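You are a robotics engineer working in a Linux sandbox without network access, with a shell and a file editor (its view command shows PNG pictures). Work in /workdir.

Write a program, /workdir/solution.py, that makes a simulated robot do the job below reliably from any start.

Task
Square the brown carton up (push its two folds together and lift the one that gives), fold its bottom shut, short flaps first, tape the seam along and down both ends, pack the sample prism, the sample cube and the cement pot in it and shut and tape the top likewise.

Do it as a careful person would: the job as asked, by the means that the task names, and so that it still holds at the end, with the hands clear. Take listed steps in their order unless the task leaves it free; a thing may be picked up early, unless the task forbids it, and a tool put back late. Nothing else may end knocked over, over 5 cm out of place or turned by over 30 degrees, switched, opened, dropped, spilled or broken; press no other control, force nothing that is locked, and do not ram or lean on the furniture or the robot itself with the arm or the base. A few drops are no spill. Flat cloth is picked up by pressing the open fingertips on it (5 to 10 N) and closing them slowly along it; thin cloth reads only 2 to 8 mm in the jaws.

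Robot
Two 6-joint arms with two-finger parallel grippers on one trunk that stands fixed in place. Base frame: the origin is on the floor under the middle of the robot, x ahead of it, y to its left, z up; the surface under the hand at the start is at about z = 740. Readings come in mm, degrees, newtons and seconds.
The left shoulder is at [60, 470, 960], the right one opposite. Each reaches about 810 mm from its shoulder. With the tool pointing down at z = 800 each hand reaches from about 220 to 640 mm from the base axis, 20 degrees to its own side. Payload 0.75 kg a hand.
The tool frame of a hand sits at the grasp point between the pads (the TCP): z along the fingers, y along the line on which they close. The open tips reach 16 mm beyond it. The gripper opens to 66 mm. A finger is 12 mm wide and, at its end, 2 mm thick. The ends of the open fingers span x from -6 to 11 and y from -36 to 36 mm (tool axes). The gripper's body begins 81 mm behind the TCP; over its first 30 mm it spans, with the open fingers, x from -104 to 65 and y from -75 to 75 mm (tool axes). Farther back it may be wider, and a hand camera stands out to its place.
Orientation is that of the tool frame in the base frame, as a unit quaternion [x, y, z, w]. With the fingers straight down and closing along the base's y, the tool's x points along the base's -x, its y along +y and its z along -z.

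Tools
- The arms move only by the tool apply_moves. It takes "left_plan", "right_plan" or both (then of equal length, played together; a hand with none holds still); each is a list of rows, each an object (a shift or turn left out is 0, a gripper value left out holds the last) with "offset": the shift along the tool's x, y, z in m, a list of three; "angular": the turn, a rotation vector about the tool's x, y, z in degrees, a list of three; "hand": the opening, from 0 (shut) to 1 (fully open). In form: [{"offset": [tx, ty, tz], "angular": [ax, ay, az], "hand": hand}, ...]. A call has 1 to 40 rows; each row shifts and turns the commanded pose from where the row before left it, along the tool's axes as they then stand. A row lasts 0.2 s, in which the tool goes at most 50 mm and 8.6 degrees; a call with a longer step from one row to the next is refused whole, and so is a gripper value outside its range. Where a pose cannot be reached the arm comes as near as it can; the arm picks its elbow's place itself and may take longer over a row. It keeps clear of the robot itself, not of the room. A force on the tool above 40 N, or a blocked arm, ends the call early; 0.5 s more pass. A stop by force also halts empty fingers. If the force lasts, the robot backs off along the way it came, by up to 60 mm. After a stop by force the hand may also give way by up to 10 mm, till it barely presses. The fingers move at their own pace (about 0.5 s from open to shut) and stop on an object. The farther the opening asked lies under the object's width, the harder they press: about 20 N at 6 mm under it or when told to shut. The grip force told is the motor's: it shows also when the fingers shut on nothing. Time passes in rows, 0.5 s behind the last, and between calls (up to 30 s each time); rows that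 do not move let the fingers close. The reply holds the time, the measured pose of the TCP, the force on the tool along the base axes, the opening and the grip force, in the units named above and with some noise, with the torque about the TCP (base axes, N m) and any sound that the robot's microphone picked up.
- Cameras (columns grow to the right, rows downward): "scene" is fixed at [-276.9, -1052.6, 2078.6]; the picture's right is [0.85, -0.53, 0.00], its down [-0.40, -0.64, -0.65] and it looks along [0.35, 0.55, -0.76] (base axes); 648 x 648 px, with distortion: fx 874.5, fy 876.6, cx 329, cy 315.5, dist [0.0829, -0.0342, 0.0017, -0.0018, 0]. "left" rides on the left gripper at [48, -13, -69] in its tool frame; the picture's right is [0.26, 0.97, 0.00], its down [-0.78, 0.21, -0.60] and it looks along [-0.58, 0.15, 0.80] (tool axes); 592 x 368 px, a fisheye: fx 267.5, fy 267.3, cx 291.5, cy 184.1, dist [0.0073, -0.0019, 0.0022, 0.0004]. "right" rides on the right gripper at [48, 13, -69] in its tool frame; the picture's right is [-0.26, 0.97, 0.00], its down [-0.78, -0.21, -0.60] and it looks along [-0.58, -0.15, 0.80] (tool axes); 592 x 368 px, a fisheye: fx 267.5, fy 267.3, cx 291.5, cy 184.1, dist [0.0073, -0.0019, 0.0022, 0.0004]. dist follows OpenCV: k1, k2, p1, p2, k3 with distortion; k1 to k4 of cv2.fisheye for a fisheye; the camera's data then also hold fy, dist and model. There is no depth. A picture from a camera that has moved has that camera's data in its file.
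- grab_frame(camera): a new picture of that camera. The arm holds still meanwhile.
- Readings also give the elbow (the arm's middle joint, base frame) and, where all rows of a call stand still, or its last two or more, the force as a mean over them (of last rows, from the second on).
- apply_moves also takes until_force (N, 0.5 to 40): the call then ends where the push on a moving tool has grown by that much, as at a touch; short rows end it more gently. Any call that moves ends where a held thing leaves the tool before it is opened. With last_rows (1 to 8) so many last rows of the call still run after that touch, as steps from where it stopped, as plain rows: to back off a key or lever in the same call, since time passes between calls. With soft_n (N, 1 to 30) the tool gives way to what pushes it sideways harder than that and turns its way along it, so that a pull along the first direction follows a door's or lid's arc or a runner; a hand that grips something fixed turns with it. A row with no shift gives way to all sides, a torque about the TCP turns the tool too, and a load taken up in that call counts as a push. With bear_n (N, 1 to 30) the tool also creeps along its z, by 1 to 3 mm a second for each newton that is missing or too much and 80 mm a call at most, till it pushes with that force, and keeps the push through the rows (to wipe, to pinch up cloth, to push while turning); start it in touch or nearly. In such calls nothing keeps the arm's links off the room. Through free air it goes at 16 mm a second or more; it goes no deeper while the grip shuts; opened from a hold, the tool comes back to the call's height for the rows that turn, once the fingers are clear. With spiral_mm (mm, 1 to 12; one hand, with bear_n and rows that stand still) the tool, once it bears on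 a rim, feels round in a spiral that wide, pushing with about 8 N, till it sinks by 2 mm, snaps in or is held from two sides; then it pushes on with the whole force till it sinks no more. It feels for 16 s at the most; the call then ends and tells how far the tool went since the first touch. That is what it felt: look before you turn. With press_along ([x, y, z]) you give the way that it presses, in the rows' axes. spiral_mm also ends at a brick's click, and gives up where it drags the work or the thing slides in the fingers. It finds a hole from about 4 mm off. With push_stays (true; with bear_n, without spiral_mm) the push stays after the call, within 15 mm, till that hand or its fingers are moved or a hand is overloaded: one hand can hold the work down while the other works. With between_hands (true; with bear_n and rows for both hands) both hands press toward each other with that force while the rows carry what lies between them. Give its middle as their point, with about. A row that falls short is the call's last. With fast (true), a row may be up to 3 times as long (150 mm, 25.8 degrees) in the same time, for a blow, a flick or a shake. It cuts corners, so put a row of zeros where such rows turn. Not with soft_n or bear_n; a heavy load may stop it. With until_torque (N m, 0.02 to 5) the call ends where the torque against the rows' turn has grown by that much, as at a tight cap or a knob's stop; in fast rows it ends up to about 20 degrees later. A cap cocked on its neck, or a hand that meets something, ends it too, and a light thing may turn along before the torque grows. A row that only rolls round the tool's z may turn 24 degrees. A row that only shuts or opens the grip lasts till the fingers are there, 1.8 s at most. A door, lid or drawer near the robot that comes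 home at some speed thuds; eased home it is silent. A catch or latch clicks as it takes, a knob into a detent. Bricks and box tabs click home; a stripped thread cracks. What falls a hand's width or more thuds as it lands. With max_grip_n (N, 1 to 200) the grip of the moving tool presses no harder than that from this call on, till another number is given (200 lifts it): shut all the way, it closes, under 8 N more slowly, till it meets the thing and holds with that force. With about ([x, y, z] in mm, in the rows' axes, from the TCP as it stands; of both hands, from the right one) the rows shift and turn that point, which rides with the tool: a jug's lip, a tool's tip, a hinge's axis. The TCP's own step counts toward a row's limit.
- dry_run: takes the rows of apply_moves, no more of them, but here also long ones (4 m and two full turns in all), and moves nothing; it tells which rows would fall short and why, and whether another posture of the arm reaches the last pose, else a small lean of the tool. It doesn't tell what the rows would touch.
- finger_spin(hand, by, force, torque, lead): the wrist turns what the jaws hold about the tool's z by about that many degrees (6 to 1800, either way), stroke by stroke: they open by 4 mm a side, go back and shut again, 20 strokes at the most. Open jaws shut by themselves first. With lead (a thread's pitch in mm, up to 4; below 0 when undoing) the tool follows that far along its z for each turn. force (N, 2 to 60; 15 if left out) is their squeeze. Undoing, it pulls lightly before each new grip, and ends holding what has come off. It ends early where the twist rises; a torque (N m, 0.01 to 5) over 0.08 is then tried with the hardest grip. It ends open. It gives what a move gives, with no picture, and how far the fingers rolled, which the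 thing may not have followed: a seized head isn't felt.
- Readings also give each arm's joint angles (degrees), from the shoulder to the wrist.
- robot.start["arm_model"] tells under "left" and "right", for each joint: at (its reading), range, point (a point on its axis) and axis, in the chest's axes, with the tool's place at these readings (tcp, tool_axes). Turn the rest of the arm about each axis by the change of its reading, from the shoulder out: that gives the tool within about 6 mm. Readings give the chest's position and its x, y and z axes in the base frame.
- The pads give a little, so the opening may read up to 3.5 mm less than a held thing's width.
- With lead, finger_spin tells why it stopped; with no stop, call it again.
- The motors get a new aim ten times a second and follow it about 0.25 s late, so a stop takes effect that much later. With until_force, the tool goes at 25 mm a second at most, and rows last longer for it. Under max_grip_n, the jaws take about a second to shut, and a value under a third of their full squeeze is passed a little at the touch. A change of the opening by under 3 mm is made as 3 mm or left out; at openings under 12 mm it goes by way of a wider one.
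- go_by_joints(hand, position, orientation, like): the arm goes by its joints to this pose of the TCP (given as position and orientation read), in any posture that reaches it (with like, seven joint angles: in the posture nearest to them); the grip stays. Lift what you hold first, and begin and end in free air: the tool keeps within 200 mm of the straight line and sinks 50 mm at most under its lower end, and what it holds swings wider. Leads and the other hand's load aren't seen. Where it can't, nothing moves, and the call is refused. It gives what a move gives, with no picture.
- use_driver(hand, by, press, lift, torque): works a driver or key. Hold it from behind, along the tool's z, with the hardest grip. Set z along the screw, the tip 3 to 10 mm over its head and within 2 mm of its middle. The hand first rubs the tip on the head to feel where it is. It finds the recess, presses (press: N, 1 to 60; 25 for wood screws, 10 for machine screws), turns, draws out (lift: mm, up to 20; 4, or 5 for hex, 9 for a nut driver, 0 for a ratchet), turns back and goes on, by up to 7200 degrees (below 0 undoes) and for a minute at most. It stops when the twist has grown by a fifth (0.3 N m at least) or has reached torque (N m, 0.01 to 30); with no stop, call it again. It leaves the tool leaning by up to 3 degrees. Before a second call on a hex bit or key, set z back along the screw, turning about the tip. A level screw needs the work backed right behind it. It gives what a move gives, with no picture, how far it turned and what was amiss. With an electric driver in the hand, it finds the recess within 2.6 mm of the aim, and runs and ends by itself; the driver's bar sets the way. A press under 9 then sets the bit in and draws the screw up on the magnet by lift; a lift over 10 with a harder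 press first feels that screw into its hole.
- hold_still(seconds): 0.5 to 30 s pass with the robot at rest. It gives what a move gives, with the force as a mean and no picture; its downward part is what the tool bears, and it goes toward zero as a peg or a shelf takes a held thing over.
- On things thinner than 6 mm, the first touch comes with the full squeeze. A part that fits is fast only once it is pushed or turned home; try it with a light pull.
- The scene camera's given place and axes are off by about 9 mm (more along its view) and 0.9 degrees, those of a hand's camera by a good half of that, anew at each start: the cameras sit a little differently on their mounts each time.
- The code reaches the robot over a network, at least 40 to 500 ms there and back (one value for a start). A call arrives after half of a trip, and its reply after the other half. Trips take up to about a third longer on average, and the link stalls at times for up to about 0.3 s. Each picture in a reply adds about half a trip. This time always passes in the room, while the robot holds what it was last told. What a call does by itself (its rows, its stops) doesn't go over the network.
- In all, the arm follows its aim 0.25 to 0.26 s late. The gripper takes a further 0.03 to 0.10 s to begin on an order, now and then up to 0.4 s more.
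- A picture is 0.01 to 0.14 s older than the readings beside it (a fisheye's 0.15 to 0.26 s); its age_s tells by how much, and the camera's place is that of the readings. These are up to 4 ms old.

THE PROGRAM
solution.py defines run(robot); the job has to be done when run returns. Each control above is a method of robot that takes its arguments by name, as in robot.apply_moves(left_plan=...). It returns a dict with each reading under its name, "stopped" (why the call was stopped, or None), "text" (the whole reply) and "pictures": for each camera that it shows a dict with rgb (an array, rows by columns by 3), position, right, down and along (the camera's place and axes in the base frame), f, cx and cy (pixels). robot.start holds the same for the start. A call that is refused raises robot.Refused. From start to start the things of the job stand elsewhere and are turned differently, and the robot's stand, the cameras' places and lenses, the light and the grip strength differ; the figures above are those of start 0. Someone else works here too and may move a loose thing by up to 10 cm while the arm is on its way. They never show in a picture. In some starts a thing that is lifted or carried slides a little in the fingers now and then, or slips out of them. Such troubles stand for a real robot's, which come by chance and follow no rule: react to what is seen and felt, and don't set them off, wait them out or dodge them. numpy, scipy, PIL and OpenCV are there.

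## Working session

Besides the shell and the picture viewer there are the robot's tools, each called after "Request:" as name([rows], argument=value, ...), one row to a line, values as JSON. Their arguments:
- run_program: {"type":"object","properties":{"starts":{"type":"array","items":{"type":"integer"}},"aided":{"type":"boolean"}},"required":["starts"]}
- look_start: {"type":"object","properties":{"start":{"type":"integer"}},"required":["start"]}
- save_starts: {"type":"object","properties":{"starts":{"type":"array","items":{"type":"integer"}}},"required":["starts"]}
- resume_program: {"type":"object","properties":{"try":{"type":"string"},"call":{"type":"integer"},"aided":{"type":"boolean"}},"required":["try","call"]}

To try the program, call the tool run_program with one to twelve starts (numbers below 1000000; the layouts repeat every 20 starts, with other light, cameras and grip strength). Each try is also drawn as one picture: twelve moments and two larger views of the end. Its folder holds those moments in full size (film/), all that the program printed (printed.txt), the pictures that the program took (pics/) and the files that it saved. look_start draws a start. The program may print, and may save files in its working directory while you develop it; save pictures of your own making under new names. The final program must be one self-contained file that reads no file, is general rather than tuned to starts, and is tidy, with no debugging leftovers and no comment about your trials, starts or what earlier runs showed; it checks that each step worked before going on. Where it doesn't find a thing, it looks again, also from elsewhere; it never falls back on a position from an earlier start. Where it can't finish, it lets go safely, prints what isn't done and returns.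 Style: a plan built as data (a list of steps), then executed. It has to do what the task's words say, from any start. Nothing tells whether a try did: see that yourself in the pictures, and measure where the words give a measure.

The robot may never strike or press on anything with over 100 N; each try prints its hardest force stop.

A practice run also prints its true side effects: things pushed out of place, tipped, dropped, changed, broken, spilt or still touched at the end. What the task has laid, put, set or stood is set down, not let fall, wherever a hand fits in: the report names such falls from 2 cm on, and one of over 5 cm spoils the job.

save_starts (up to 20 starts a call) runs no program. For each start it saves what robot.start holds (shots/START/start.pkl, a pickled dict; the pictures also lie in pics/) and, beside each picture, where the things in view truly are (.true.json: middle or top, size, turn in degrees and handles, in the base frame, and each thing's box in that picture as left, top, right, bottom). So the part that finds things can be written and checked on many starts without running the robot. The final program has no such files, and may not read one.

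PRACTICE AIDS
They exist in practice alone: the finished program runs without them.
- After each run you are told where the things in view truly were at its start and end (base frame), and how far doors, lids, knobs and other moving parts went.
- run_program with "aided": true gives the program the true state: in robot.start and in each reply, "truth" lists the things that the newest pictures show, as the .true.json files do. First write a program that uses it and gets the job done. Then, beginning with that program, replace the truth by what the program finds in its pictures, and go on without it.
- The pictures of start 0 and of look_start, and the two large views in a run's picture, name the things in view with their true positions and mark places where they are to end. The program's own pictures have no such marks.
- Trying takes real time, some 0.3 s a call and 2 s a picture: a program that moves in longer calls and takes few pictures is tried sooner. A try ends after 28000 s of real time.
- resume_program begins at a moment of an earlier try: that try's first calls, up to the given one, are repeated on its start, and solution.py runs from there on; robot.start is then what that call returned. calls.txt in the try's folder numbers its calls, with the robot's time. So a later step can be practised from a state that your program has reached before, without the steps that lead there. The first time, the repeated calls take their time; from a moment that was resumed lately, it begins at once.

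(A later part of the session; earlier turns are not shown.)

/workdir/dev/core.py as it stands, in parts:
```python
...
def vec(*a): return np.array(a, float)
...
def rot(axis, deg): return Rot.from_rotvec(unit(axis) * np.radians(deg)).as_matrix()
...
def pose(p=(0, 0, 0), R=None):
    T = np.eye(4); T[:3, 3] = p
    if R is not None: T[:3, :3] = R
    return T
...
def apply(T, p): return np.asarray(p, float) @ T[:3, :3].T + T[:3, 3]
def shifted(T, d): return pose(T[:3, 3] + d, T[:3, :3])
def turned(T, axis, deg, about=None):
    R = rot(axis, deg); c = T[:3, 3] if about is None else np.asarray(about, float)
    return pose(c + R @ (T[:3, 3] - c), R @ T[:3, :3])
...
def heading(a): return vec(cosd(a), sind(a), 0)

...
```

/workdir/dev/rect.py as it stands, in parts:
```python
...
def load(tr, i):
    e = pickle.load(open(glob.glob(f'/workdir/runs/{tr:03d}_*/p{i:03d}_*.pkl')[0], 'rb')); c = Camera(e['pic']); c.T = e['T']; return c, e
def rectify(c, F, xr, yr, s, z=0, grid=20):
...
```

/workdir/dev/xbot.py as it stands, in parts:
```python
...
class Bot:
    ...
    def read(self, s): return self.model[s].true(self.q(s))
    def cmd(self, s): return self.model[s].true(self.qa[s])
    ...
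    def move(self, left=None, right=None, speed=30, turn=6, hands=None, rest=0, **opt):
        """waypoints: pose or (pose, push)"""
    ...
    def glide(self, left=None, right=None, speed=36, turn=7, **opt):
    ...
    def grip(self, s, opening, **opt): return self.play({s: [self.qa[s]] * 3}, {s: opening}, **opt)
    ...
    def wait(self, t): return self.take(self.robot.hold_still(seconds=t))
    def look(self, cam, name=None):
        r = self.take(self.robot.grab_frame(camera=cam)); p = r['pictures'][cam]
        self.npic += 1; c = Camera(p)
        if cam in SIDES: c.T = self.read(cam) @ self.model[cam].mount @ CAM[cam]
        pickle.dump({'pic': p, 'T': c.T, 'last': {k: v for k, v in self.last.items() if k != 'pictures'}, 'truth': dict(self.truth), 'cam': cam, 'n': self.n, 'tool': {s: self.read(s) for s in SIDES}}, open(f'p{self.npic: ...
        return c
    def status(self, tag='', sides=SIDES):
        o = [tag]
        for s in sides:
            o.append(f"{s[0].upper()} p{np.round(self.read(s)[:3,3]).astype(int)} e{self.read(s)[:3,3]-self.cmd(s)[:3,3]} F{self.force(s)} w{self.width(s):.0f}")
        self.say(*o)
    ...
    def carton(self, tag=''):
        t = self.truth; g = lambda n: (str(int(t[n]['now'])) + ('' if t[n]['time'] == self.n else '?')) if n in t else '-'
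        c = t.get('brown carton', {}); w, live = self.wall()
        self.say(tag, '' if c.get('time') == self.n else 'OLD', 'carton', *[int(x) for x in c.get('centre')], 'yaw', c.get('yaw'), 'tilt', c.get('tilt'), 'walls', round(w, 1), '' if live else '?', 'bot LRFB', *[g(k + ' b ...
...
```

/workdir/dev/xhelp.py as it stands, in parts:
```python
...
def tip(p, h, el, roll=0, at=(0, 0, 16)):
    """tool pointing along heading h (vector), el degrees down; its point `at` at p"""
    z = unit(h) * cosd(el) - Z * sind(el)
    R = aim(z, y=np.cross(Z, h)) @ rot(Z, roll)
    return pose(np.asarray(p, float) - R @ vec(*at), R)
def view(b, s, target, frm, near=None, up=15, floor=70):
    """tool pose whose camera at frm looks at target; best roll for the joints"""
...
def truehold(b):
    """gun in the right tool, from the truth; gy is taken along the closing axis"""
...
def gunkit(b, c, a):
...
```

```bash
cd /workdir; dev/lg | cut -c1-200; python3 dev/show.py 47
```

```text
[186] hold: handle at [ 0.9 -0.1  0.8] pivot -5.4 in plane -6.1 roller [366.1   2.5 983.6] F [-3.9 -3.3 -6.6] 
[187] off roller [-149.8    0.6   40.2] gamma -70 slip [ 0.  -0.2 -0.2] F [-4.2 -5.5 -8.9] box [241, -127, 880] -99.0 [90, 90]
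[188] (-126, 35) roller [-135.9    4.4   33.2] gamma -69 slip [-0.   0.   4.2] F [6.  8.4 0.1] box [241, -127, 880] -99.0 [90, 90]
[189] (-116, 35) roller [-134.     7.2   34.5] gamma -67 slip [ 0.  -0.1  6.2] F [6.  9.9 0.4] box [241, -127, 880] -99.0 [90, 90]
[190] (-116, 35) roller [-134.     7.2   34.5] gamma -67 slip [ 0.  -0.1  6.2] F [6.3 9.7 0.2] box [241, -127, 880] -99.0 [90, 90]
[191] (-116, 45) roller [-134.4   10.2   45.1] gamma -63 slip [ 0.  -0.4  6.5] F [ 5.8  9.  -0. ] box [241, -127, 880] -99.0 [90, 90]
[192] (-116, 56) roller [-133.8    7.6   56.7] gamma -59 slip [ 0.  -0.1  6.8] F [ 4.4  6.2 -1.7] box [241, -127, 880] -99.0 [90, 90]
[193] (-112, 62) roller [-134.3    5.6   61.4] gamma -56 slip [ 0.  -0.9  7.1] F [ 6.1  9.6 -0.9] box [240, -127, 880] -99.0 [90, 90]
[194] (-104, 65) roller [-136.4    3.9   67.2] gamma -52 slip [ 0.1 -2.1  8.7] F [ 6.3 10.5 -0.9] box [240, -127, 880] -99.0 [90, 90]
[195] (-94, 66) roller [-134.8    5.2   70.8] gamma -50 slip [ 0.  -3.2 10.4] F [ 6.1 10.7 -1.4] box [240, -127, 880] -99.0 [90, 90]
[196] (-80, 66) roller [-135.5   -0.4   78.9] gamma -47 slip [-0.  -2.9 13.4] F [ 6.2 12.4 -1. ] box [239, -127, 880] -99.0 [90, 90]
[197] (-60, 66) roller [-120.3   -7.8   81.8] gamma -47 slip [-0.  -2.7 12.5] F [ 6.1 15.7 -0.8] box [232, -129, 879] -99.0 [90, 90]
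[199]   ! {'stopped': 'stopped in row 4 (left hand): the force on the tool passed its limit at 40 N (the readings are from after the '}
[200] top roller [-123.5  -76.   105.8] gamma -40 slip [ 0.1  2.5 16.3] F [ 5.2 19.2 -1.7] box [196, -89, 881] -98.0 [90, 90]
[204] -70 roller [-119.2  -59.9  131.9] gamma -42 slip [-0.2 28.4 11.1] F [  6.5 -14.8  13.5] box [195, -89, 881] -98.0 [90, 90]
[205] -40 roller [-116.2  -68.7  137.9] gamma -38 slip [ 0.2 25.5 13.1] F [11.5  0.1 12.9] box [190, -90, 881] -98.0 [90, 90]
[206] -10 roller [-113.2  -67.6  140.9] gamma -34 slip [ 1.  21.2 17.4] F [9.  7.  8.4] box [190, -91, 881] -98.0 [90, 90]
[207] 20 roller [-109.4  -69.6  146.3] gamma -30 slip [ 1.7 17.5 22.8] F [ 6.3 13.7  4.5] box [188, -93, 881] -97.0 [90, 90]
[208] 50 roller [-73.9 -55.5 121.3] gamma -35 slip [ 0.8 12.3 19.8] F [ 3.9 10.7  2.8] box [187, -93, 880] -96.0 [90, 90]
```

View /workdir/tmp/s.png

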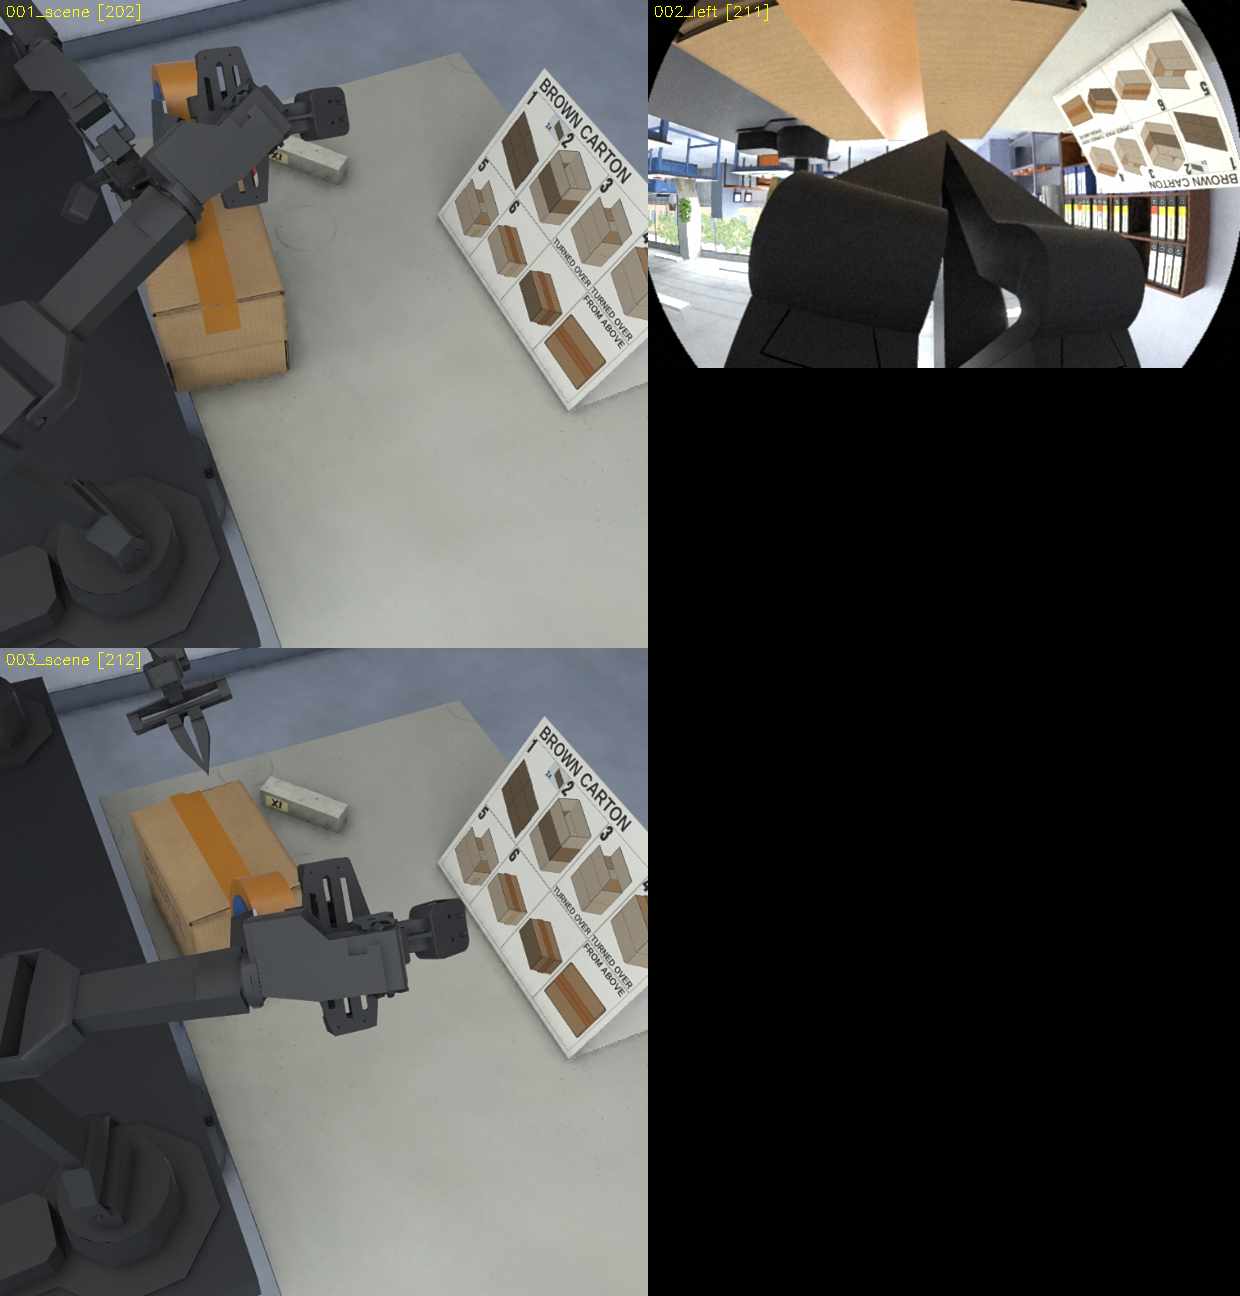

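```bash
cd /workdir; cat > dev/x33.py <<'E'
START = 14
def main(b):
    c = vec(326.3, -144, 881.5); a = heading(-99); n = np.cross(Z, a)
    b.move(left=shifted(b.cmd('left'), vec(-5, 5, 25)), speed=6)
    L = tip(c + 20*a + 59.5*Z, heading(-28), 45, roll=90, at=(2.5, 0, 16))
    b.move(left=[shifted(L, 25*Z), L, (L, -10*Z)], speed=10, rest=2); b.status(); b.carton()
    W, st = gunkit(b, c, a)
    b.move(right=[W(260, 95, -60, 70), W(60, 100, -42, 70), W(-150, 100, -52, 40)], speed=20, turn=4); st('')
    b.move(right=[W(-152, z, g) for z, g in ((70, -55), (40, -66), (15, -75), (0, -78))], speed=8, turn=3, rest=2); st('off')
    for al, z, g, F in ((-136, 0, -78, 0*a), (-126, 0, -78, 3*a), (-120, 0, -78, 4*a), (-120, 15, -74, 4*a), (-120, 30, -69, 4*a), (-120, 45, -66, 4*a), (-120, 58, -63, 4*a - 1*Z), (-112, 63, -60, 2*a - 4*Z), (-100, 65, -60, 1*a - 6*Z)):
        b.move(right=(W(al, z, g), F), speed=5, turn=2, rest=2); st((al, z))
    b.move(left=shifted(b.cmd('left'), vec(-12, 6, 25)), speed=6); b.move(left=shifted(b.cmd('left'), vec(-100, 150, 40)))
    b.move(right=(W(-10, 66, -60), -7*Z), speed=5, turn=2, rest=2); st('top')
    b.move(right=W(-10, 100, -55), speed=8); b.look('scene')
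    b.move(right=W(-70, 100, -55, 40), speed=8)
    for al in (-70, -40, -10, 20, 50):
        b.move(right=(W(al, 66, -60, 40), -7*Z), speed=5, turn=2, rest=2); st(al)
    b.move(right=[W(50, 100, -55, 40), W(200, 100, -55, 40)], speed=10)
    b.glide(left=view(b, 'left', c + 40*Z - 120*a, vec(330, 150, 1000), up=20)); b.look('left'); b.look('scene')
E
dev/go x33.py 46 185
```

```text
runs/046_start14 call 185
```

Request:
resume_program(try="runs/046_start14", call=185, aided=true)

```text
start 14: the program ran to its end; ended at 351 s after 28 calls; force stops 0; side effects: sp gun is still touched; picture: runs/048_start14/film.png
truly, at the start (base frame, mm): brown carton middle [400.0, -165.0, 742.0], turned -90.0 degrees; sample prism middle [536.0, 168.0, 760.0], turned -50.0 degrees; brown carton inside top [350.0, -165.0, 828.0], turned -90.0 degrees; sample cube middle [318.0, 72.0, 765.0], turned -53.0 degrees; cement pot middle [417.0, 162.0, 763.0], turned 175.0 degrees; brown carton back wall middle [400.0, -335.0, 752.0], turned to 178.0 degrees (shut 90.0, open 0.0); brown carton right wall middle [400.0, -370.0, 745.0], turned to 2.0 degrees (shut 90.0, open 0.0); brown carton back top flap middle [499.0, -335.0, 752.0], turned to 0.0 degrees (shut 90.0, open 0.0); brown carton back bottom flap middle [301.0, -335.0, 752.0], turned to 0.0 degrees (shut 90.0, open 0.0); brown carton right top flap middle [495.0, -370.0, 745.0], turned to -0.0 degrees (shut 90.0, open 0.0); brown carton right bottom flap middle [305.0, -370.0, 745.0], turned to -0.0 degrees (shut 90.0, open 0.0); brown carton left wall middle [400.0, -130.0, 749.0], turned to 2.0 degrees (shut 90.0, open 0.0); brown carton front top flap middle [499.0, -165.0, 742.0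], turned to 0.0 degrees (shut 90.0, open 0.0); brown carton front bottom flap middle [301.0, -165.0, 742.0], turned to 0.0 degrees (shut 90.0, open 0.0); brown carton left top flap middle [495.0, -130.0, 749.0], turned to 0.0 degrees (shut 90.0, open 0.0); brown carton left bottom flap middle [305.0, -130.0, 749.0], turned to 0.0 degrees (shut 90.0, open 0.0)
truly, at the end (base frame, mm): brown carton middle [241.0, -122.0, 881.0], turned -99.0 degrees; sample prism middle [536.0, 168.0, 760.0], turned -50.0 degrees; brown carton inside top [327.0, -135.0, 931.0], turned -99.0 degrees; sample cube middle [309.0, 72.0, 765.0], turned -60.0 degrees; cement pot middle [417.0, 162.0, 763.0], turned 175.0 degrees; blue tape gun middle [330.0, -379.0, 1132.0], turned 81.0 degrees; brown carton left wall middle [346.0, -18.0, 881.0], turned to 87.7 degrees (shut 90.0, open 0.0); brown carton left bottom flap middle [337.0, -60.0, 931.0], turned to 92.6 degrees (shut 90.0, open 0.0); brown carton front bottom flap middle [284.0, -128.0, 937.0], turned to 90.3 degrees (shut 90.0, open 0.0); brown carton left top flap middle [346.0, -19.0, 787.0], turned to 1.0 degrees (shut 90.0, open 0.0); brown carton back bottom flap middle [369.0, -149.0, 937.0], turned to 90.1 degrees (shut 90.0, open 0.0); brown carton back wall middle [411.0, -155.0, 881.0], turned to 92.3 degrees (shut 90.0, open 0.0); brown carton front top flap middle [242.0, -122.0, 783.0], turned to 1.5 degrees (shut 90.0, open 0.0); brown carton right bottom flap middle [315.0, -217.0, 931.0], turned to 93.1 degrees (shut 90.0, open 0.0); brown carton back top flap middle [412.0, -155.0, 783.0], turned to -0.5 degrees (shut 90.0, open 0.0); brown carton right wall middle [307.0, -259.0, 881.0], turned to 87.7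 degrees (shut 90.0, open 0.0)
truly, parts that move: brown carton back wall turns from 90 (shut) to 0 (open) degrees: 178 at the start, 92.2 to 178 on the way, 92.3 at the end; brown carton right wall turns from 90 (shut) to 0 (open) degrees: 2 at the start, 2 to 87.8 on the way, 87.7 at the end; brown carton back top flap turns from 90 (shut) to 0 (open) degrees: 0 at the start, -2 to 1.8 on the way, -0.5 at the end; brown carton back bottom flap turns from 90 (shut) to 0 (open) degrees: 0 at the start, 0 to 90.2 on the way, 90.1 at the end; brown carton right top flap turns from 90 (shut) to 0 (open) degrees: -0 at the start, -0 to -0 on the way, -0 at the end; brown carton right bottom flap turns from 90 (shut) to 0 (open) degrees: -0 at the start, -0 to 93.3 on the way, 93.1 at the end; brown carton left wall turns from 90 (shut) to 0 (open) degrees: 2 at the start, 2 to 87.7 on the way, 87.7 at the end; brown carton front top flap turns from 90 (shut) to 0 (open) degrees: 0 at the start, -0.8 to 10.7 on the way, 1.5 at the end
```

```bash
cd /workdir; dev/lg | cut -c1-200; python3 dev/show.py 48 c3
```

```text
[187]  L p[ 312 -158  950] e[-0.3  2.5 -2.1] F[-0.5  3.5  7.8] w0 R p[ 309 -543 1095] e[-0.6 -0.6 -0.6] F[-1.3  1.  -4.5] w23
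[187]   carton 242 -121 881 yaw -99.0 tilt 90 walls 87.8  bot LRFB 92 93 90 90 top 1? 0 1 -2?
[187] hold: handle at [0.4 0.8 1.2] pivot -5.6 in plane -6.4 roller [ 330.  -420.6  892.4] F [-1.3  1.  -4.5] 
[188]  roller [-148.5   33.5  101.7] gamma -52 slip [-0.1  0.6  0.1] F [-4.9 -4.  -6.9] box [242, -121, 881] -99.0 [90, 90]
[189] off roller [-149.9   -0.6    3.9] gamma -75 slip [-0.   0.4 -0.4] F [ 0.2  0.3 -2.3] box [242, -121, 881] -99.0 [90, 90]
[190] (-136, 0) roller [-141.    -2.8   -0.9] gamma -76 slip [-0.1  0.7  0.9] F [ 0.7  1.6 -3.3] box [242, -121, 881] -99.0 [90, 90]
[191] (-126, 0) roller [-143.    -1.4   -3.5] gamma -73 slip [-0.   0.6  5.7] F [ 3.5  6.7 -3.2] box [242, -121, 881] -99.0 [90, 90]
[192] (-120, 0) roller [-145.8   -0.3   -1.7] gamma -71 slip [-0.   0.5  7.8] F [ 7.1 12.9  0.5] box [242, -122, 881] -99.0 [90, 90]
[193] (-120, 15) roller [-143.5    3.6   15.3] gamma -67 slip [ 0.  -0.1  7.5] F [ 6.4 11.1  0.1] box [242, -122, 881] -99.0 [90, 90]
[194] (-120, 30) roller [-142.     3.5   32.5] gamma -62 slip [-0.   0.2  7.8] F [5.5 8.  0.1] box [242, -122, 881] -99.0 [90, 90]
[195] (-120, 45) roller [-139.5    4.7   47.5] gamma -60 slip [-0.   0.3  7.4] F [ 5.7  7.5 -0.9] box [242, -122, 881] -99.0 [90, 90]
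[196] (-120, 58) roller [-135.3    6.7   59.9] gamma -57 slip [-0.   0.2  7.2] F [ 5.   5.4 -0.3] box [242, -122, 881] -99.0 [90, 90]
[197] (-112, 63) roller [-131.9   -0.6   63.8] gamma -54 slip [-0.   0.5  7. ] F [4.9 5.7 0.3] box [242, -122, 881] -99.0 [90, 90]
[198] (-100, 65) roller [-120.8    1.    68.1] gamma -54 slip [ 0.  -0.1  7.2] F [4.  4.2 1.6] box [242, -122, 881] -99.0 [90, 90]
[199]   ! {'heard': 'rip'}
[201]   ! {'heard': 'snap, rip'}
[201] top roller [-33.4  -2.1  69.4] gamma -53 slip [-0.   0.1  7.6] F [3.6 2.6 1. ] box [241, -122, 881] -99.0 [90, 90]
[205]   ! {'heard': 'snap'}
[205] -70 roller [-85.9  37.7  68.4] gamma -55 slip [-0.   0.2  6.1] F [-3.5 -3.  -2.4] box [241, -122, 881] -99.0 [90, 90]
[206] -40 roller [-60.1  39.6  68.8] gamma -54 slip [ 0.  -0.5  6.5] F [2.4 2.2 1.5] box [241, -122, 881] -99.0 [90, 90]
[207] -10 roller [-32.5  38.8  69. ] gamma -54 slip [-0.   0.2  6.7] F [4.  2.5 1.6] box [241, -122, 881] -99.0 [90, 90]
[208] 20 roller [-2.1 38.6 69. ] gamma -54 slip [-0.   0.   6.6] F [4.2 2.4 2.2] box [241, -122, 881] -99.0 [90, 90]
[209] 50 roller [28.2 38.7 69. ] gamma -54 slip [ 0.  -0.   6.7] F [3.7 1.7 1.9] box [241, -122, 881] -99.0 [90, 90]
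```

View /workdir/tmp/s.png

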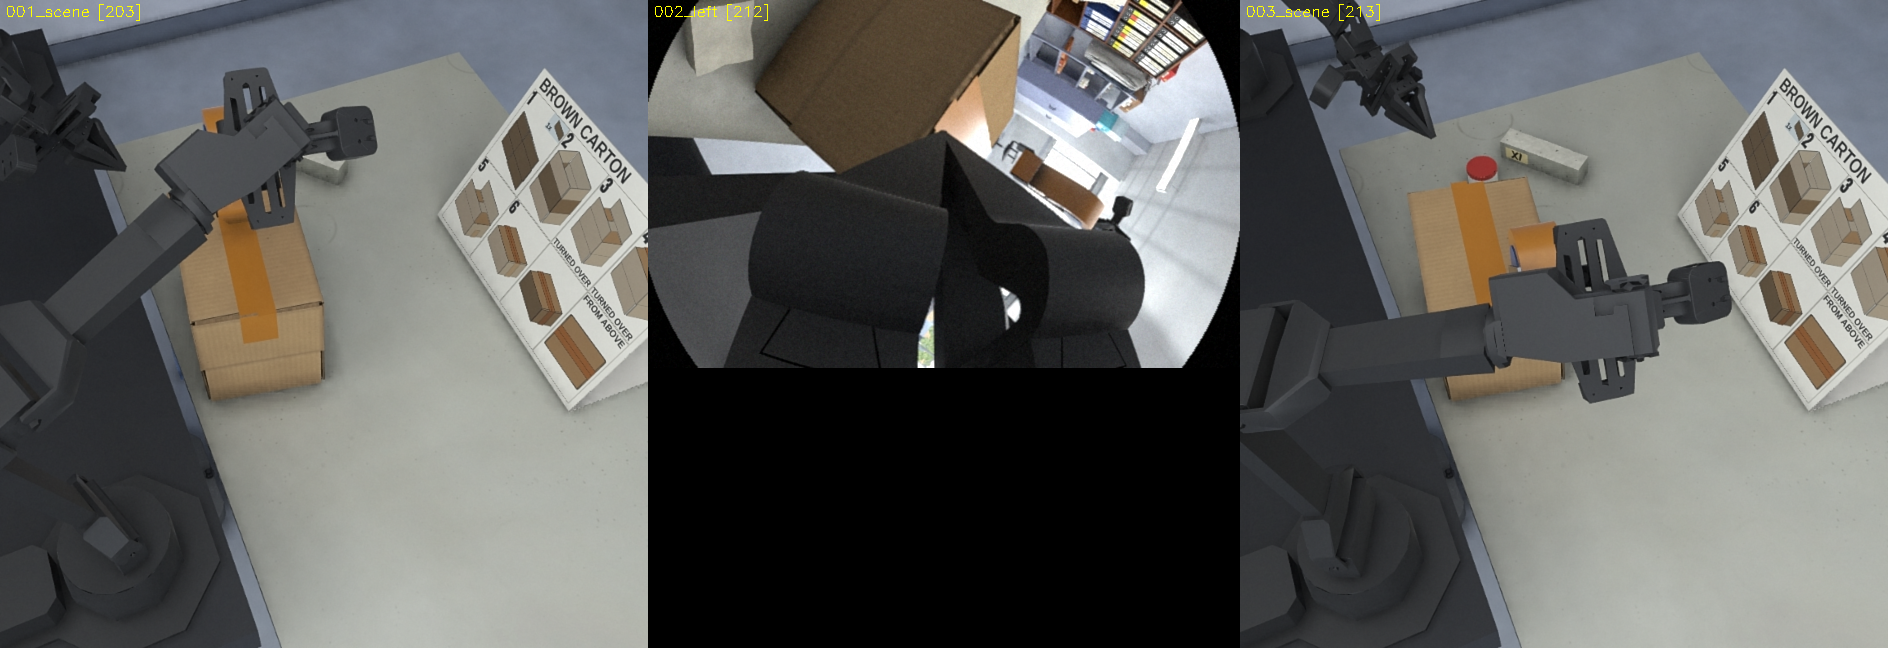

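```bash
cd /workdir; cat dev/rect.py; for d in runs/01[4-9]* runs/02[0-2]* runs/03[4-9]*; do echo $d $(ls $d | grep -c '^p[0-9]') $(ls $d | grep '^p[0-9]' | head -12 | tr '\n' ' '); done
```

```text
exec(open('/workdir/dev/core.py').read())
import glob
def load(tr, i):
    e = pickle.load(open(glob.glob(f'/workdir/runs/{tr:03d}_*/p{i:03d}_*.pkl')[0], 'rb')); c = Camera(e['pic']); c.T = e['T']; return c, e
def rectify(c, F, xr, yr, s, z=0, grid=20):
    xs = np.arange(xr[0], xr[1], 1/s); ys = np.arange(yr[1], yr[0], -1/s)
    P = np.stack([*np.meshgrid(xs, ys), np.full((len(ys), len(xs)), z)], -1)
    uv = c.project(apply(F, P)).astype(np.float32)
    im = cv2.remap(c.rgb[:, :, ::-1], uv[..., 0], uv[..., 1], cv2.INTER_CUBIC).copy()
    if grid:
        for x in range(int(np.ceil(xr[0]/grid))*grid, xr[1], grid):
            im[:, int((x-xr[0])*s)] = im[:, int((x-xr[0])*s)]//2 + 100; cv2.putText(im, str(x), (int((x-xr[0])*s)+2, 12), 0, .4, (0,255,255))
        for y in range(int(np.ceil((yr[0]+1)/grid))*grid, yr[1], grid):
            im[int((yr[1]-y)*s)] = im[int((yr[1]-y)*s)]//2 + 100; cv2.putText(im, str(y), (2, int((yr[1]-y)*s)-2), 0, .4, (0,255,255))
    return im
runs/014_start14 2 p001_scene.pkl p002_scene.pkl
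runs/015_start14 4 p001_scene.pkl p002_scene.pkl p003_scene.pkl p004_scene.pkl
runs/016_start14 1 p001_right.pkl
runs/017_start14 9 p001_right.pkl p002_right.pkl p003_right.pkl p004_right.pkl p005_right.pkl p006_right.pkl p007_right.pkl p008_right.pkl p009_right.pkl
runs/018_start14 13 p001_right.pkl p002_scene.pkl p003_right.pkl p004_left.pkl p005_right.pkl p006_left.pkl p007_scene.pkl p008_right.pkl p009_left.pkl p010_scene.pkl p011_right.pkl p012_left.pkl
runs/019_start14 4 p001_right.pkl p002_right.pkl p003_left.pkl p004_scene.pkl
runs/020_start14 8 p001_right.pkl p002_right.pkl p003_left.pkl p004_right.pkl p005_left.pkl p006_right.pkl p007_left.pkl p008_scene.pkl
runs/021_start14 5 p001_left.pkl p002_left.pkl p003_left.pkl p004_left.pkl p005_left.pkl
runs/022_start14 1 p001_scene.pkl
runs/034_start14 6 p001_scene.pkl p002_scene.pkl p003_left.pkl p004_right.pkl p005_scene.pkl p006_left.pkl
runs/035_start14 5 p001_scene.pkl p002_scene.pkl p003_left.pkl p004_right.pkl p005_scene.pkl
runs/036_start14 5 p001_scene.pkl p002_scene.pkl p003_right.pkl p004_right.pkl p005_scene.pkl
runs/037_start14 0
runs/037_start16 0
runs/038_start14 4 p001_scene.pkl p002_scene.pkl p003_scene.pkl p004_right.pkl
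runs/039_start14 9 p001_scene.pkl p002_right.pkl p003_left.pkl p004_left.pkl p005_scene.pkl p006_left.pkl p007_scene.pkl p008_left.pkl p009_scene.pkl
```

```bash
cd /workdir; python3 dev/show.py 17 c3 x1
```

```text
(no output)
```

View /workdir/tmp/s.png

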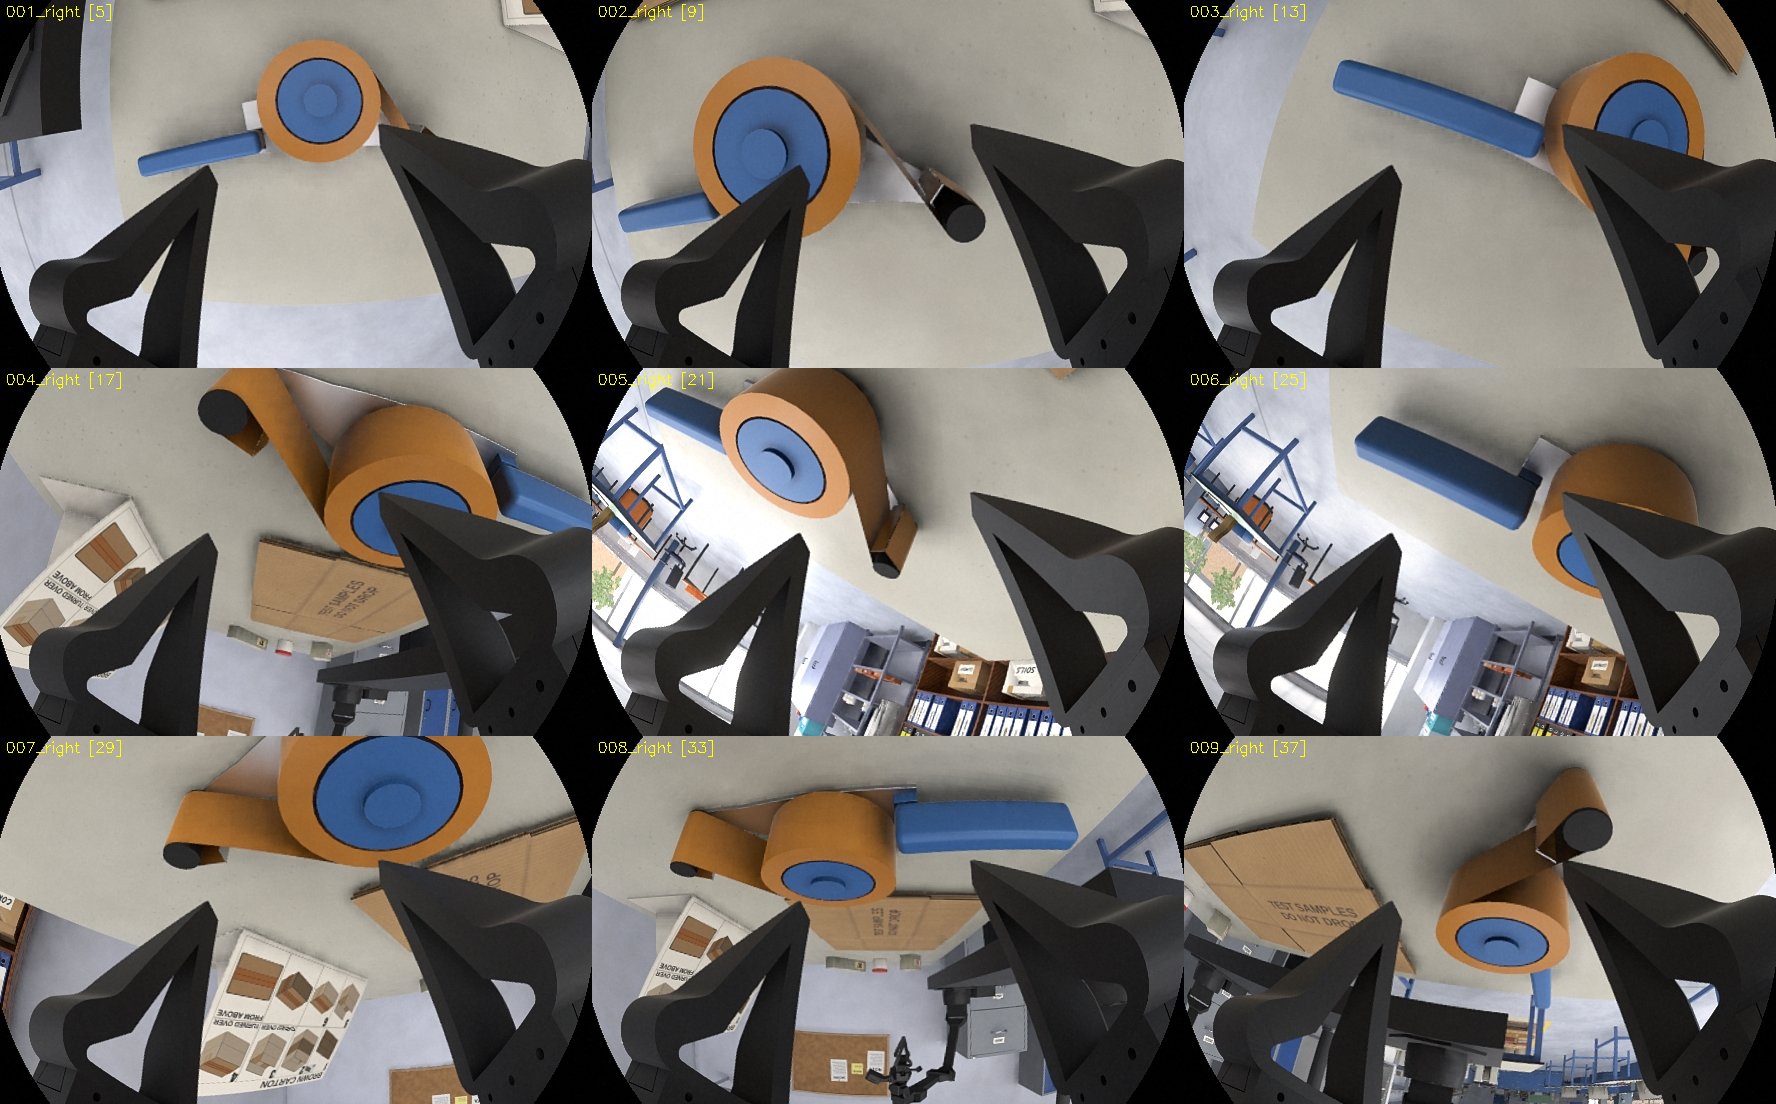

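```bash
cd /workdir; cat > tmp/t.py <<'E'
exec(open('/workdir/dev/rect.py').read())
G = pose((414,-606,740), rot(Z,10))
ims=[rectify(load(17,i)[0], G, (-60,180), (-80,60), 3.5, z=z) for i,z in ((2,1),(4,1),(8,1),(2,55))]
cv2.imwrite('/workdir/tmp/s.png', np.vstack([np.hstack(ims[:2]), np.hstack(ims[2:])]))
E
python3 tmp/t.py
```

```text
(no output)
```

View /workdir/tmp/s.png

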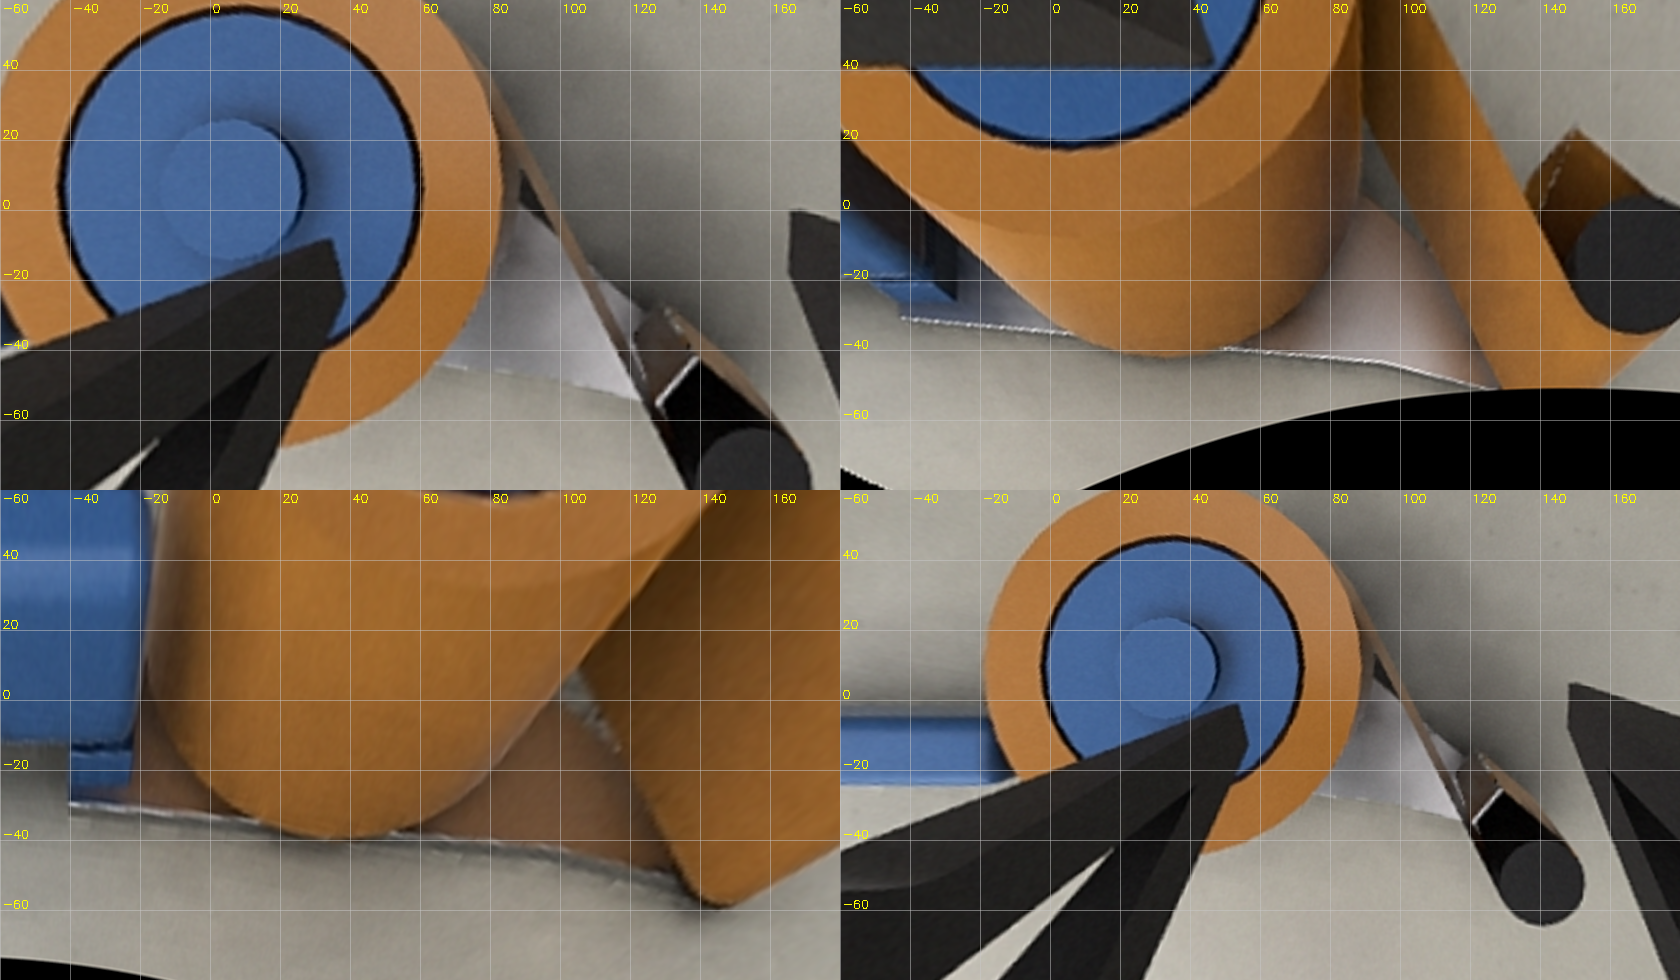

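```bash
cd /workdir
cat > dev/x34.py <<'E'
START = 14
def main(b):
    c = vec(327, -138, 881.5); a = heading(-99); n = np.cross(Z, a)
    W, st = gunkit(b, c, a)
    T = W(250, -60, -90, 40); b.move(right=[W(260, -30, -70, 40), T], speed=15, turn=4); st('')
    b.grip('right', 0, max_grip_n=12); b.move(right=turned(T, T[:3, 1], -42, apply(T, (0, 0, 12))), turn=3, rest=3); truehold(b)
    b.grip('right', 0, max_grip_n=200); b.wait(1)
    if globals().get('DRY'): b.mem['hold'] = pose(vec(0, 0, 12), rot(Y, 35)) @ shifted(b.mem['hold'], vec(0, 0, -12))
    W, st = gunkit(b, c, a); b.look('scene'); b.look('right')
    b.move(right=[W(250, 95, -60, 70), W(60, 100, -55, 80), W(-150, 100, -60, 60)], speed=20, turn=4); st('')
    b.move(right=[W(-156, z, g) for z, g in ((70, -68), (40, -78), (15, -84), (0, -86))], speed=8, turn=3, rest=2); st('off')
    for al, z, g, F in ((-136, 0, -86, 0*a), (-126, 0, -86, 3*a), (-120, 0, -86, 4*a), (-120, 15, -85, 4*a), (-120, 30, -82, 4*a), (-120, 45, -76, 4*a), (-120, 58, -70, 4*a - 1*Z), (-112, 63, -65, 2*a - 4*Z), (-100, 65, -62, 1*a - 6*Z)):
        b.move(right=(W(al, z, g), F), speed=5, turn=2, rest=2); st((al, z))
        if z == 15: b.look('scene')
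    b.move(left=shifted(b.cmd('left'), vec(-12, 6, 25)), speed=6); b.move(left=shifted(b.cmd('left'), vec(-100, 150, 40)))
    for al in (-70, -40, -10): b.move(right=(W(al, 66, -60), -7*Z), speed=5, turn=2, rest=2); st(al)
    b.move(right=[W(-10, 100, -55), W(200, 100, -55, 40)], speed=10)
    b.glide(left=view(b, 'left', c + 40*Z - 120*a, vec(330, 150, 1000), up=20)); b.look('left'); b.look('scene')
E
dev/go x34.py 48 187
```

```text
runs/048_start14 call 187
```

Request:
resume_program(try="runs/048_start14", call=187, aided=true)

```text
start 14: the program ran to its end; ended at 353 s after 28 calls; force stops 0; side effects: sp gun is still touched; picture: runs/049_start14/film.png
truly, at the start (base frame, mm): brown carton middle [400.0, -165.0, 742.0], turned -90.0 degrees; sample prism middle [536.0, 168.0, 760.0], turned -50.0 degrees; brown carton inside top [350.0, -165.0, 828.0], turned -90.0 degrees; sample cube middle [318.0, 72.0, 765.0], turned -53.0 degrees; cement pot middle [417.0, 162.0, 763.0], turned 175.0 degrees; brown carton back wall middle [400.0, -335.0, 752.0], turned to 178.0 degrees (shut 90.0, open 0.0); brown carton right wall middle [400.0, -370.0, 745.0], turned to 2.0 degrees (shut 90.0, open 0.0); brown carton back top flap middle [499.0, -335.0, 752.0], turned to 0.0 degrees (shut 90.0, open 0.0); brown carton back bottom flap middle [301.0, -335.0, 752.0], turned to 0.0 degrees (shut 90.0, open 0.0); brown carton right top flap middle [495.0, -370.0, 745.0], turned to -0.0 degrees (shut 90.0, open 0.0); brown carton right bottom flap middle [305.0, -370.0, 745.0], turned to -0.0 degrees (shut 90.0, open 0.0); brown carton left wall middle [400.0, -130.0, 749.0], turned to 2.0 degrees (shut 90.0, open 0.0); brown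 carton front top flap middle [499.0, -165.0, 742.0], turned to 0.0 degrees (shut 90.0, open 0.0); brown carton front bottom flap middle [301.0, -165.0, 742.0], turned to 0.0 degrees (shut 90.0, open 0.0); brown carton left top flap middle [495.0, -130.0, 749.0], turned to 0.0 degrees (shut 90.0, open 0.0); brown carton left bottom flap middle [305.0, -130.0, 749.0], turned to 0.0 degrees (shut 90.0, open 0.0)
truly, at the end (base frame, mm): brown carton middle [241.0, -121.0, 881.0], turned -99.0 degrees; sample prism middle [536.0, 168.0, 760.0], turned -50.0 degrees; brown carton inside top [327.0, -135.0, 931.0], turned -99.0 degrees; sample cube middle [309.0, 72.0, 765.0], turned -60.0 degrees; cement pot middle [417.0, 162.0, 763.0], turned 175.0 degrees; blue tape gun middle [330.0, -378.0, 1126.0], turned 79.0 degrees; brown carton left wall middle [346.0, -18.0, 881.0], turned to 87.8 degrees (shut 90.0, open 0.0); brown carton left bottom flap middle [337.0, -60.0, 931.0], turned to 92.6 degrees (shut 90.0, open 0.0); brown carton front bottom flap middle [284.0, -128.0, 937.0], turned to 90.3 degrees (shut 90.0, open 0.0); brown carton left top flap middle [346.0, -19.0, 787.0], turned to 1.0 degrees (shut 90.0, open 0.0); brown carton back bottom flap middle [369.0, -148.0, 937.0], turned to 90.2 degrees (shut 90.0, open 0.0); brown carton back wall middle [411.0, -155.0, 881.0], turned to 92.2 degrees (shut 90.0, open 0.0); brown carton front top flap middle [242.0, -121.0, 783.0], turned to 1.7 degrees (shut 90.0, open 0.0); brown carton right bottom flap middle [315.0, -216.0, 931.0], turned to 93.1 degrees (shut 90.0, open 0.0); brown carton back top flap middle [412.0, -156.0, 783.0], turned to -0.7 degrees (shut 90.0, open 0.0); brown carton right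 wall middle [307.0, -259.0, 881.0], turned to 87.8 degrees (shut 90.0, open 0.0)
truly, parts that move: brown carton back wall turns from 90 (shut) to 0 (open) degrees: 178 at the start, 92.2 to 178 on the way, 92.2 at the end; brown carton right wall turns from 90 (shut) to 0 (open) degrees: 2 at the start, 2 to 87.8 on the way, 87.8 at the end; brown carton back top flap turns from 90 (shut) to 0 (open) degrees: 0 at the start, -0.9 to 0 on the way, -0.7 at the end; brown carton back bottom flap turns from 90 (shut) to 0 (open) degrees: 0 at the start, 0 to 90.2 on the way, 90.2 at the end; brown carton right top flap turns from 90 (shut) to 0 (open) degrees: -0 at the start, -0 to -0 on the way, -0 at the end; brown carton right bottom flap turns from 90 (shut) to 0 (open) degrees: -0 at the start, -0 to 93.2 on the way, 93.1 at the end; brown carton left wall turns from 90 (shut) to 0 (open) degrees: 2 at the start, 2 to 87.8 on the way, 87.8 at the end; brown carton front top flap turns from 90 (shut) to 0 (open) degrees: 0 at the start, 0 to 2 on the way, 1.7 at the end
```

```bash
cd /workdir; dev/lg | cut -c1-200; python3 dev/show.py 49 c3
```

```text
[187] hold: handle at [0.4 0.8 1.2] pivot -5.6 in plane -6.4 roller [ 330.  -420.6  892.4] F [-1.2  1.2 -4.8] 
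[188]  roller [246.5  35.8 -61.6] gamma -89 slip [-0.1  0.7  1.2] F [-2.2 -0.2 -6.3] box [242, -121, 881] -99.0 [90, 90]
[190] hold: handle at [-2.7  0.5  6.1] pivot 22.8 in plane -1.5 roller [ 383.9 -385.3  822.6] F [ 2.7  1.8 -2.5] 
[192] hold: handle at [-3.3  0.9  5.7] pivot 22.7 in plane -1.5 roller [ 383.7 -385.2  822.5] F [ 1.8  0.4 -3.3] 
[195]  roller [-147.    59.8   98.5] gamma -60 slip [ 0.  -0.4  0.5] F [-3.9 -4.8 -9.2] box [242, -121, 881] -99.0 [90, 90]
[196] off roller [-153.2    0.2    0.7] gamma -78 slip [ 0.  -0.   0.2] F [-3.1 -8.  -8.4] box [242, -121, 881] -99.0 [90, 90]
[197] (-136, 0) roller [-132.9   -3.    -0.2] gamma -80 slip [ 0.  -0.1 -0.2] F [ 3.3  7.3 -2.1] box [242, -121, 881] -99.0 [90, 90]
[198] (-126, 0) roller [-133.7    0.8   -2.1] gamma -78 slip [-0.  -0.8  3.1] F [ 2.9  8.4 -3.2] box [242, -121, 881] -99.0 [90, 90]
[199] (-120, 0) roller [-133.6    0.4   -1.4] gamma -78 slip [-0.  -0.5  4.4] F [ 0.8  5.2 -5. ] box [242, -121, 881] -99.0 [90, 90]
[200] (-120, 15) roller [-135.1    4.9   19. ] gamma -76 slip [-0.  -0.4  5.3] F [-0.3  2.3 -6.1] box [242, -121, 881] -99.0 [90, 90]
[202] (-120, 30) roller [-132.1    6.5   27.8] gamma -75 slip [-0.  -0.6  4.4] F [ 5.  12.8  1.1] box [242, -121, 881] -99.0 [90, 90]
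[203] (-120, 45) roller [-135.8    6.7   44.2] gamma -71 slip [-0.  -0.4  5.5] F [ 4.6 11.7  0.7] box [242, -121, 881] -99.0 [90, 90]
[204] (-120, 58) roller [-131.6   10.2   58.6] gamma -66 slip [-0.  -0.9  5. ] F [3.4 8.5 0.9] box [242, -121, 881] -99.0 [90, 90]
[205] (-112, 63) roller [-129.8    1.1   61.2] gamma -60 slip [-0.  -0.6  5. ] F [3.1 8.1 0.3] box [242, -122, 881] -99.0 [90, 90]
[206]   ! {'heard': 'rip'}
[206] (-100, 65) roller [-116.2    0.4   67.7] gamma -57 slip [-0.  -0.8  4.9] F [1.8 5.1 3.8] box [242, -122, 881] -99.0 [90, 90]
[209]   ! {'heard': 'rip'}
[209] -70 roller [-87.   1.  68.] gamma -55 slip [-0.  -1.3  4.9] F [2.  3.7 3.9] box [241, -121, 881] -99.0 [90, 90]
[210]   ! {'heard': 'rip'}
[210] -40 roller [-59.1   1.4  68.3] gamma -55 slip [-0.  -1.   5.3] F [1.9 3.7 3.4] box [241, -121, 881] -99.0 [90, 90]
[211]   ! {'heard': 'rip'}
[211] -10 roller [-29.5  -0.8  68.3] gamma -55 slip [-0.  -0.4  5.3] F [2.2 3.  2.8] box [241, -121, 881] -99.0 [90, 90]
[212]   ! {'heard': 'snap'}
```

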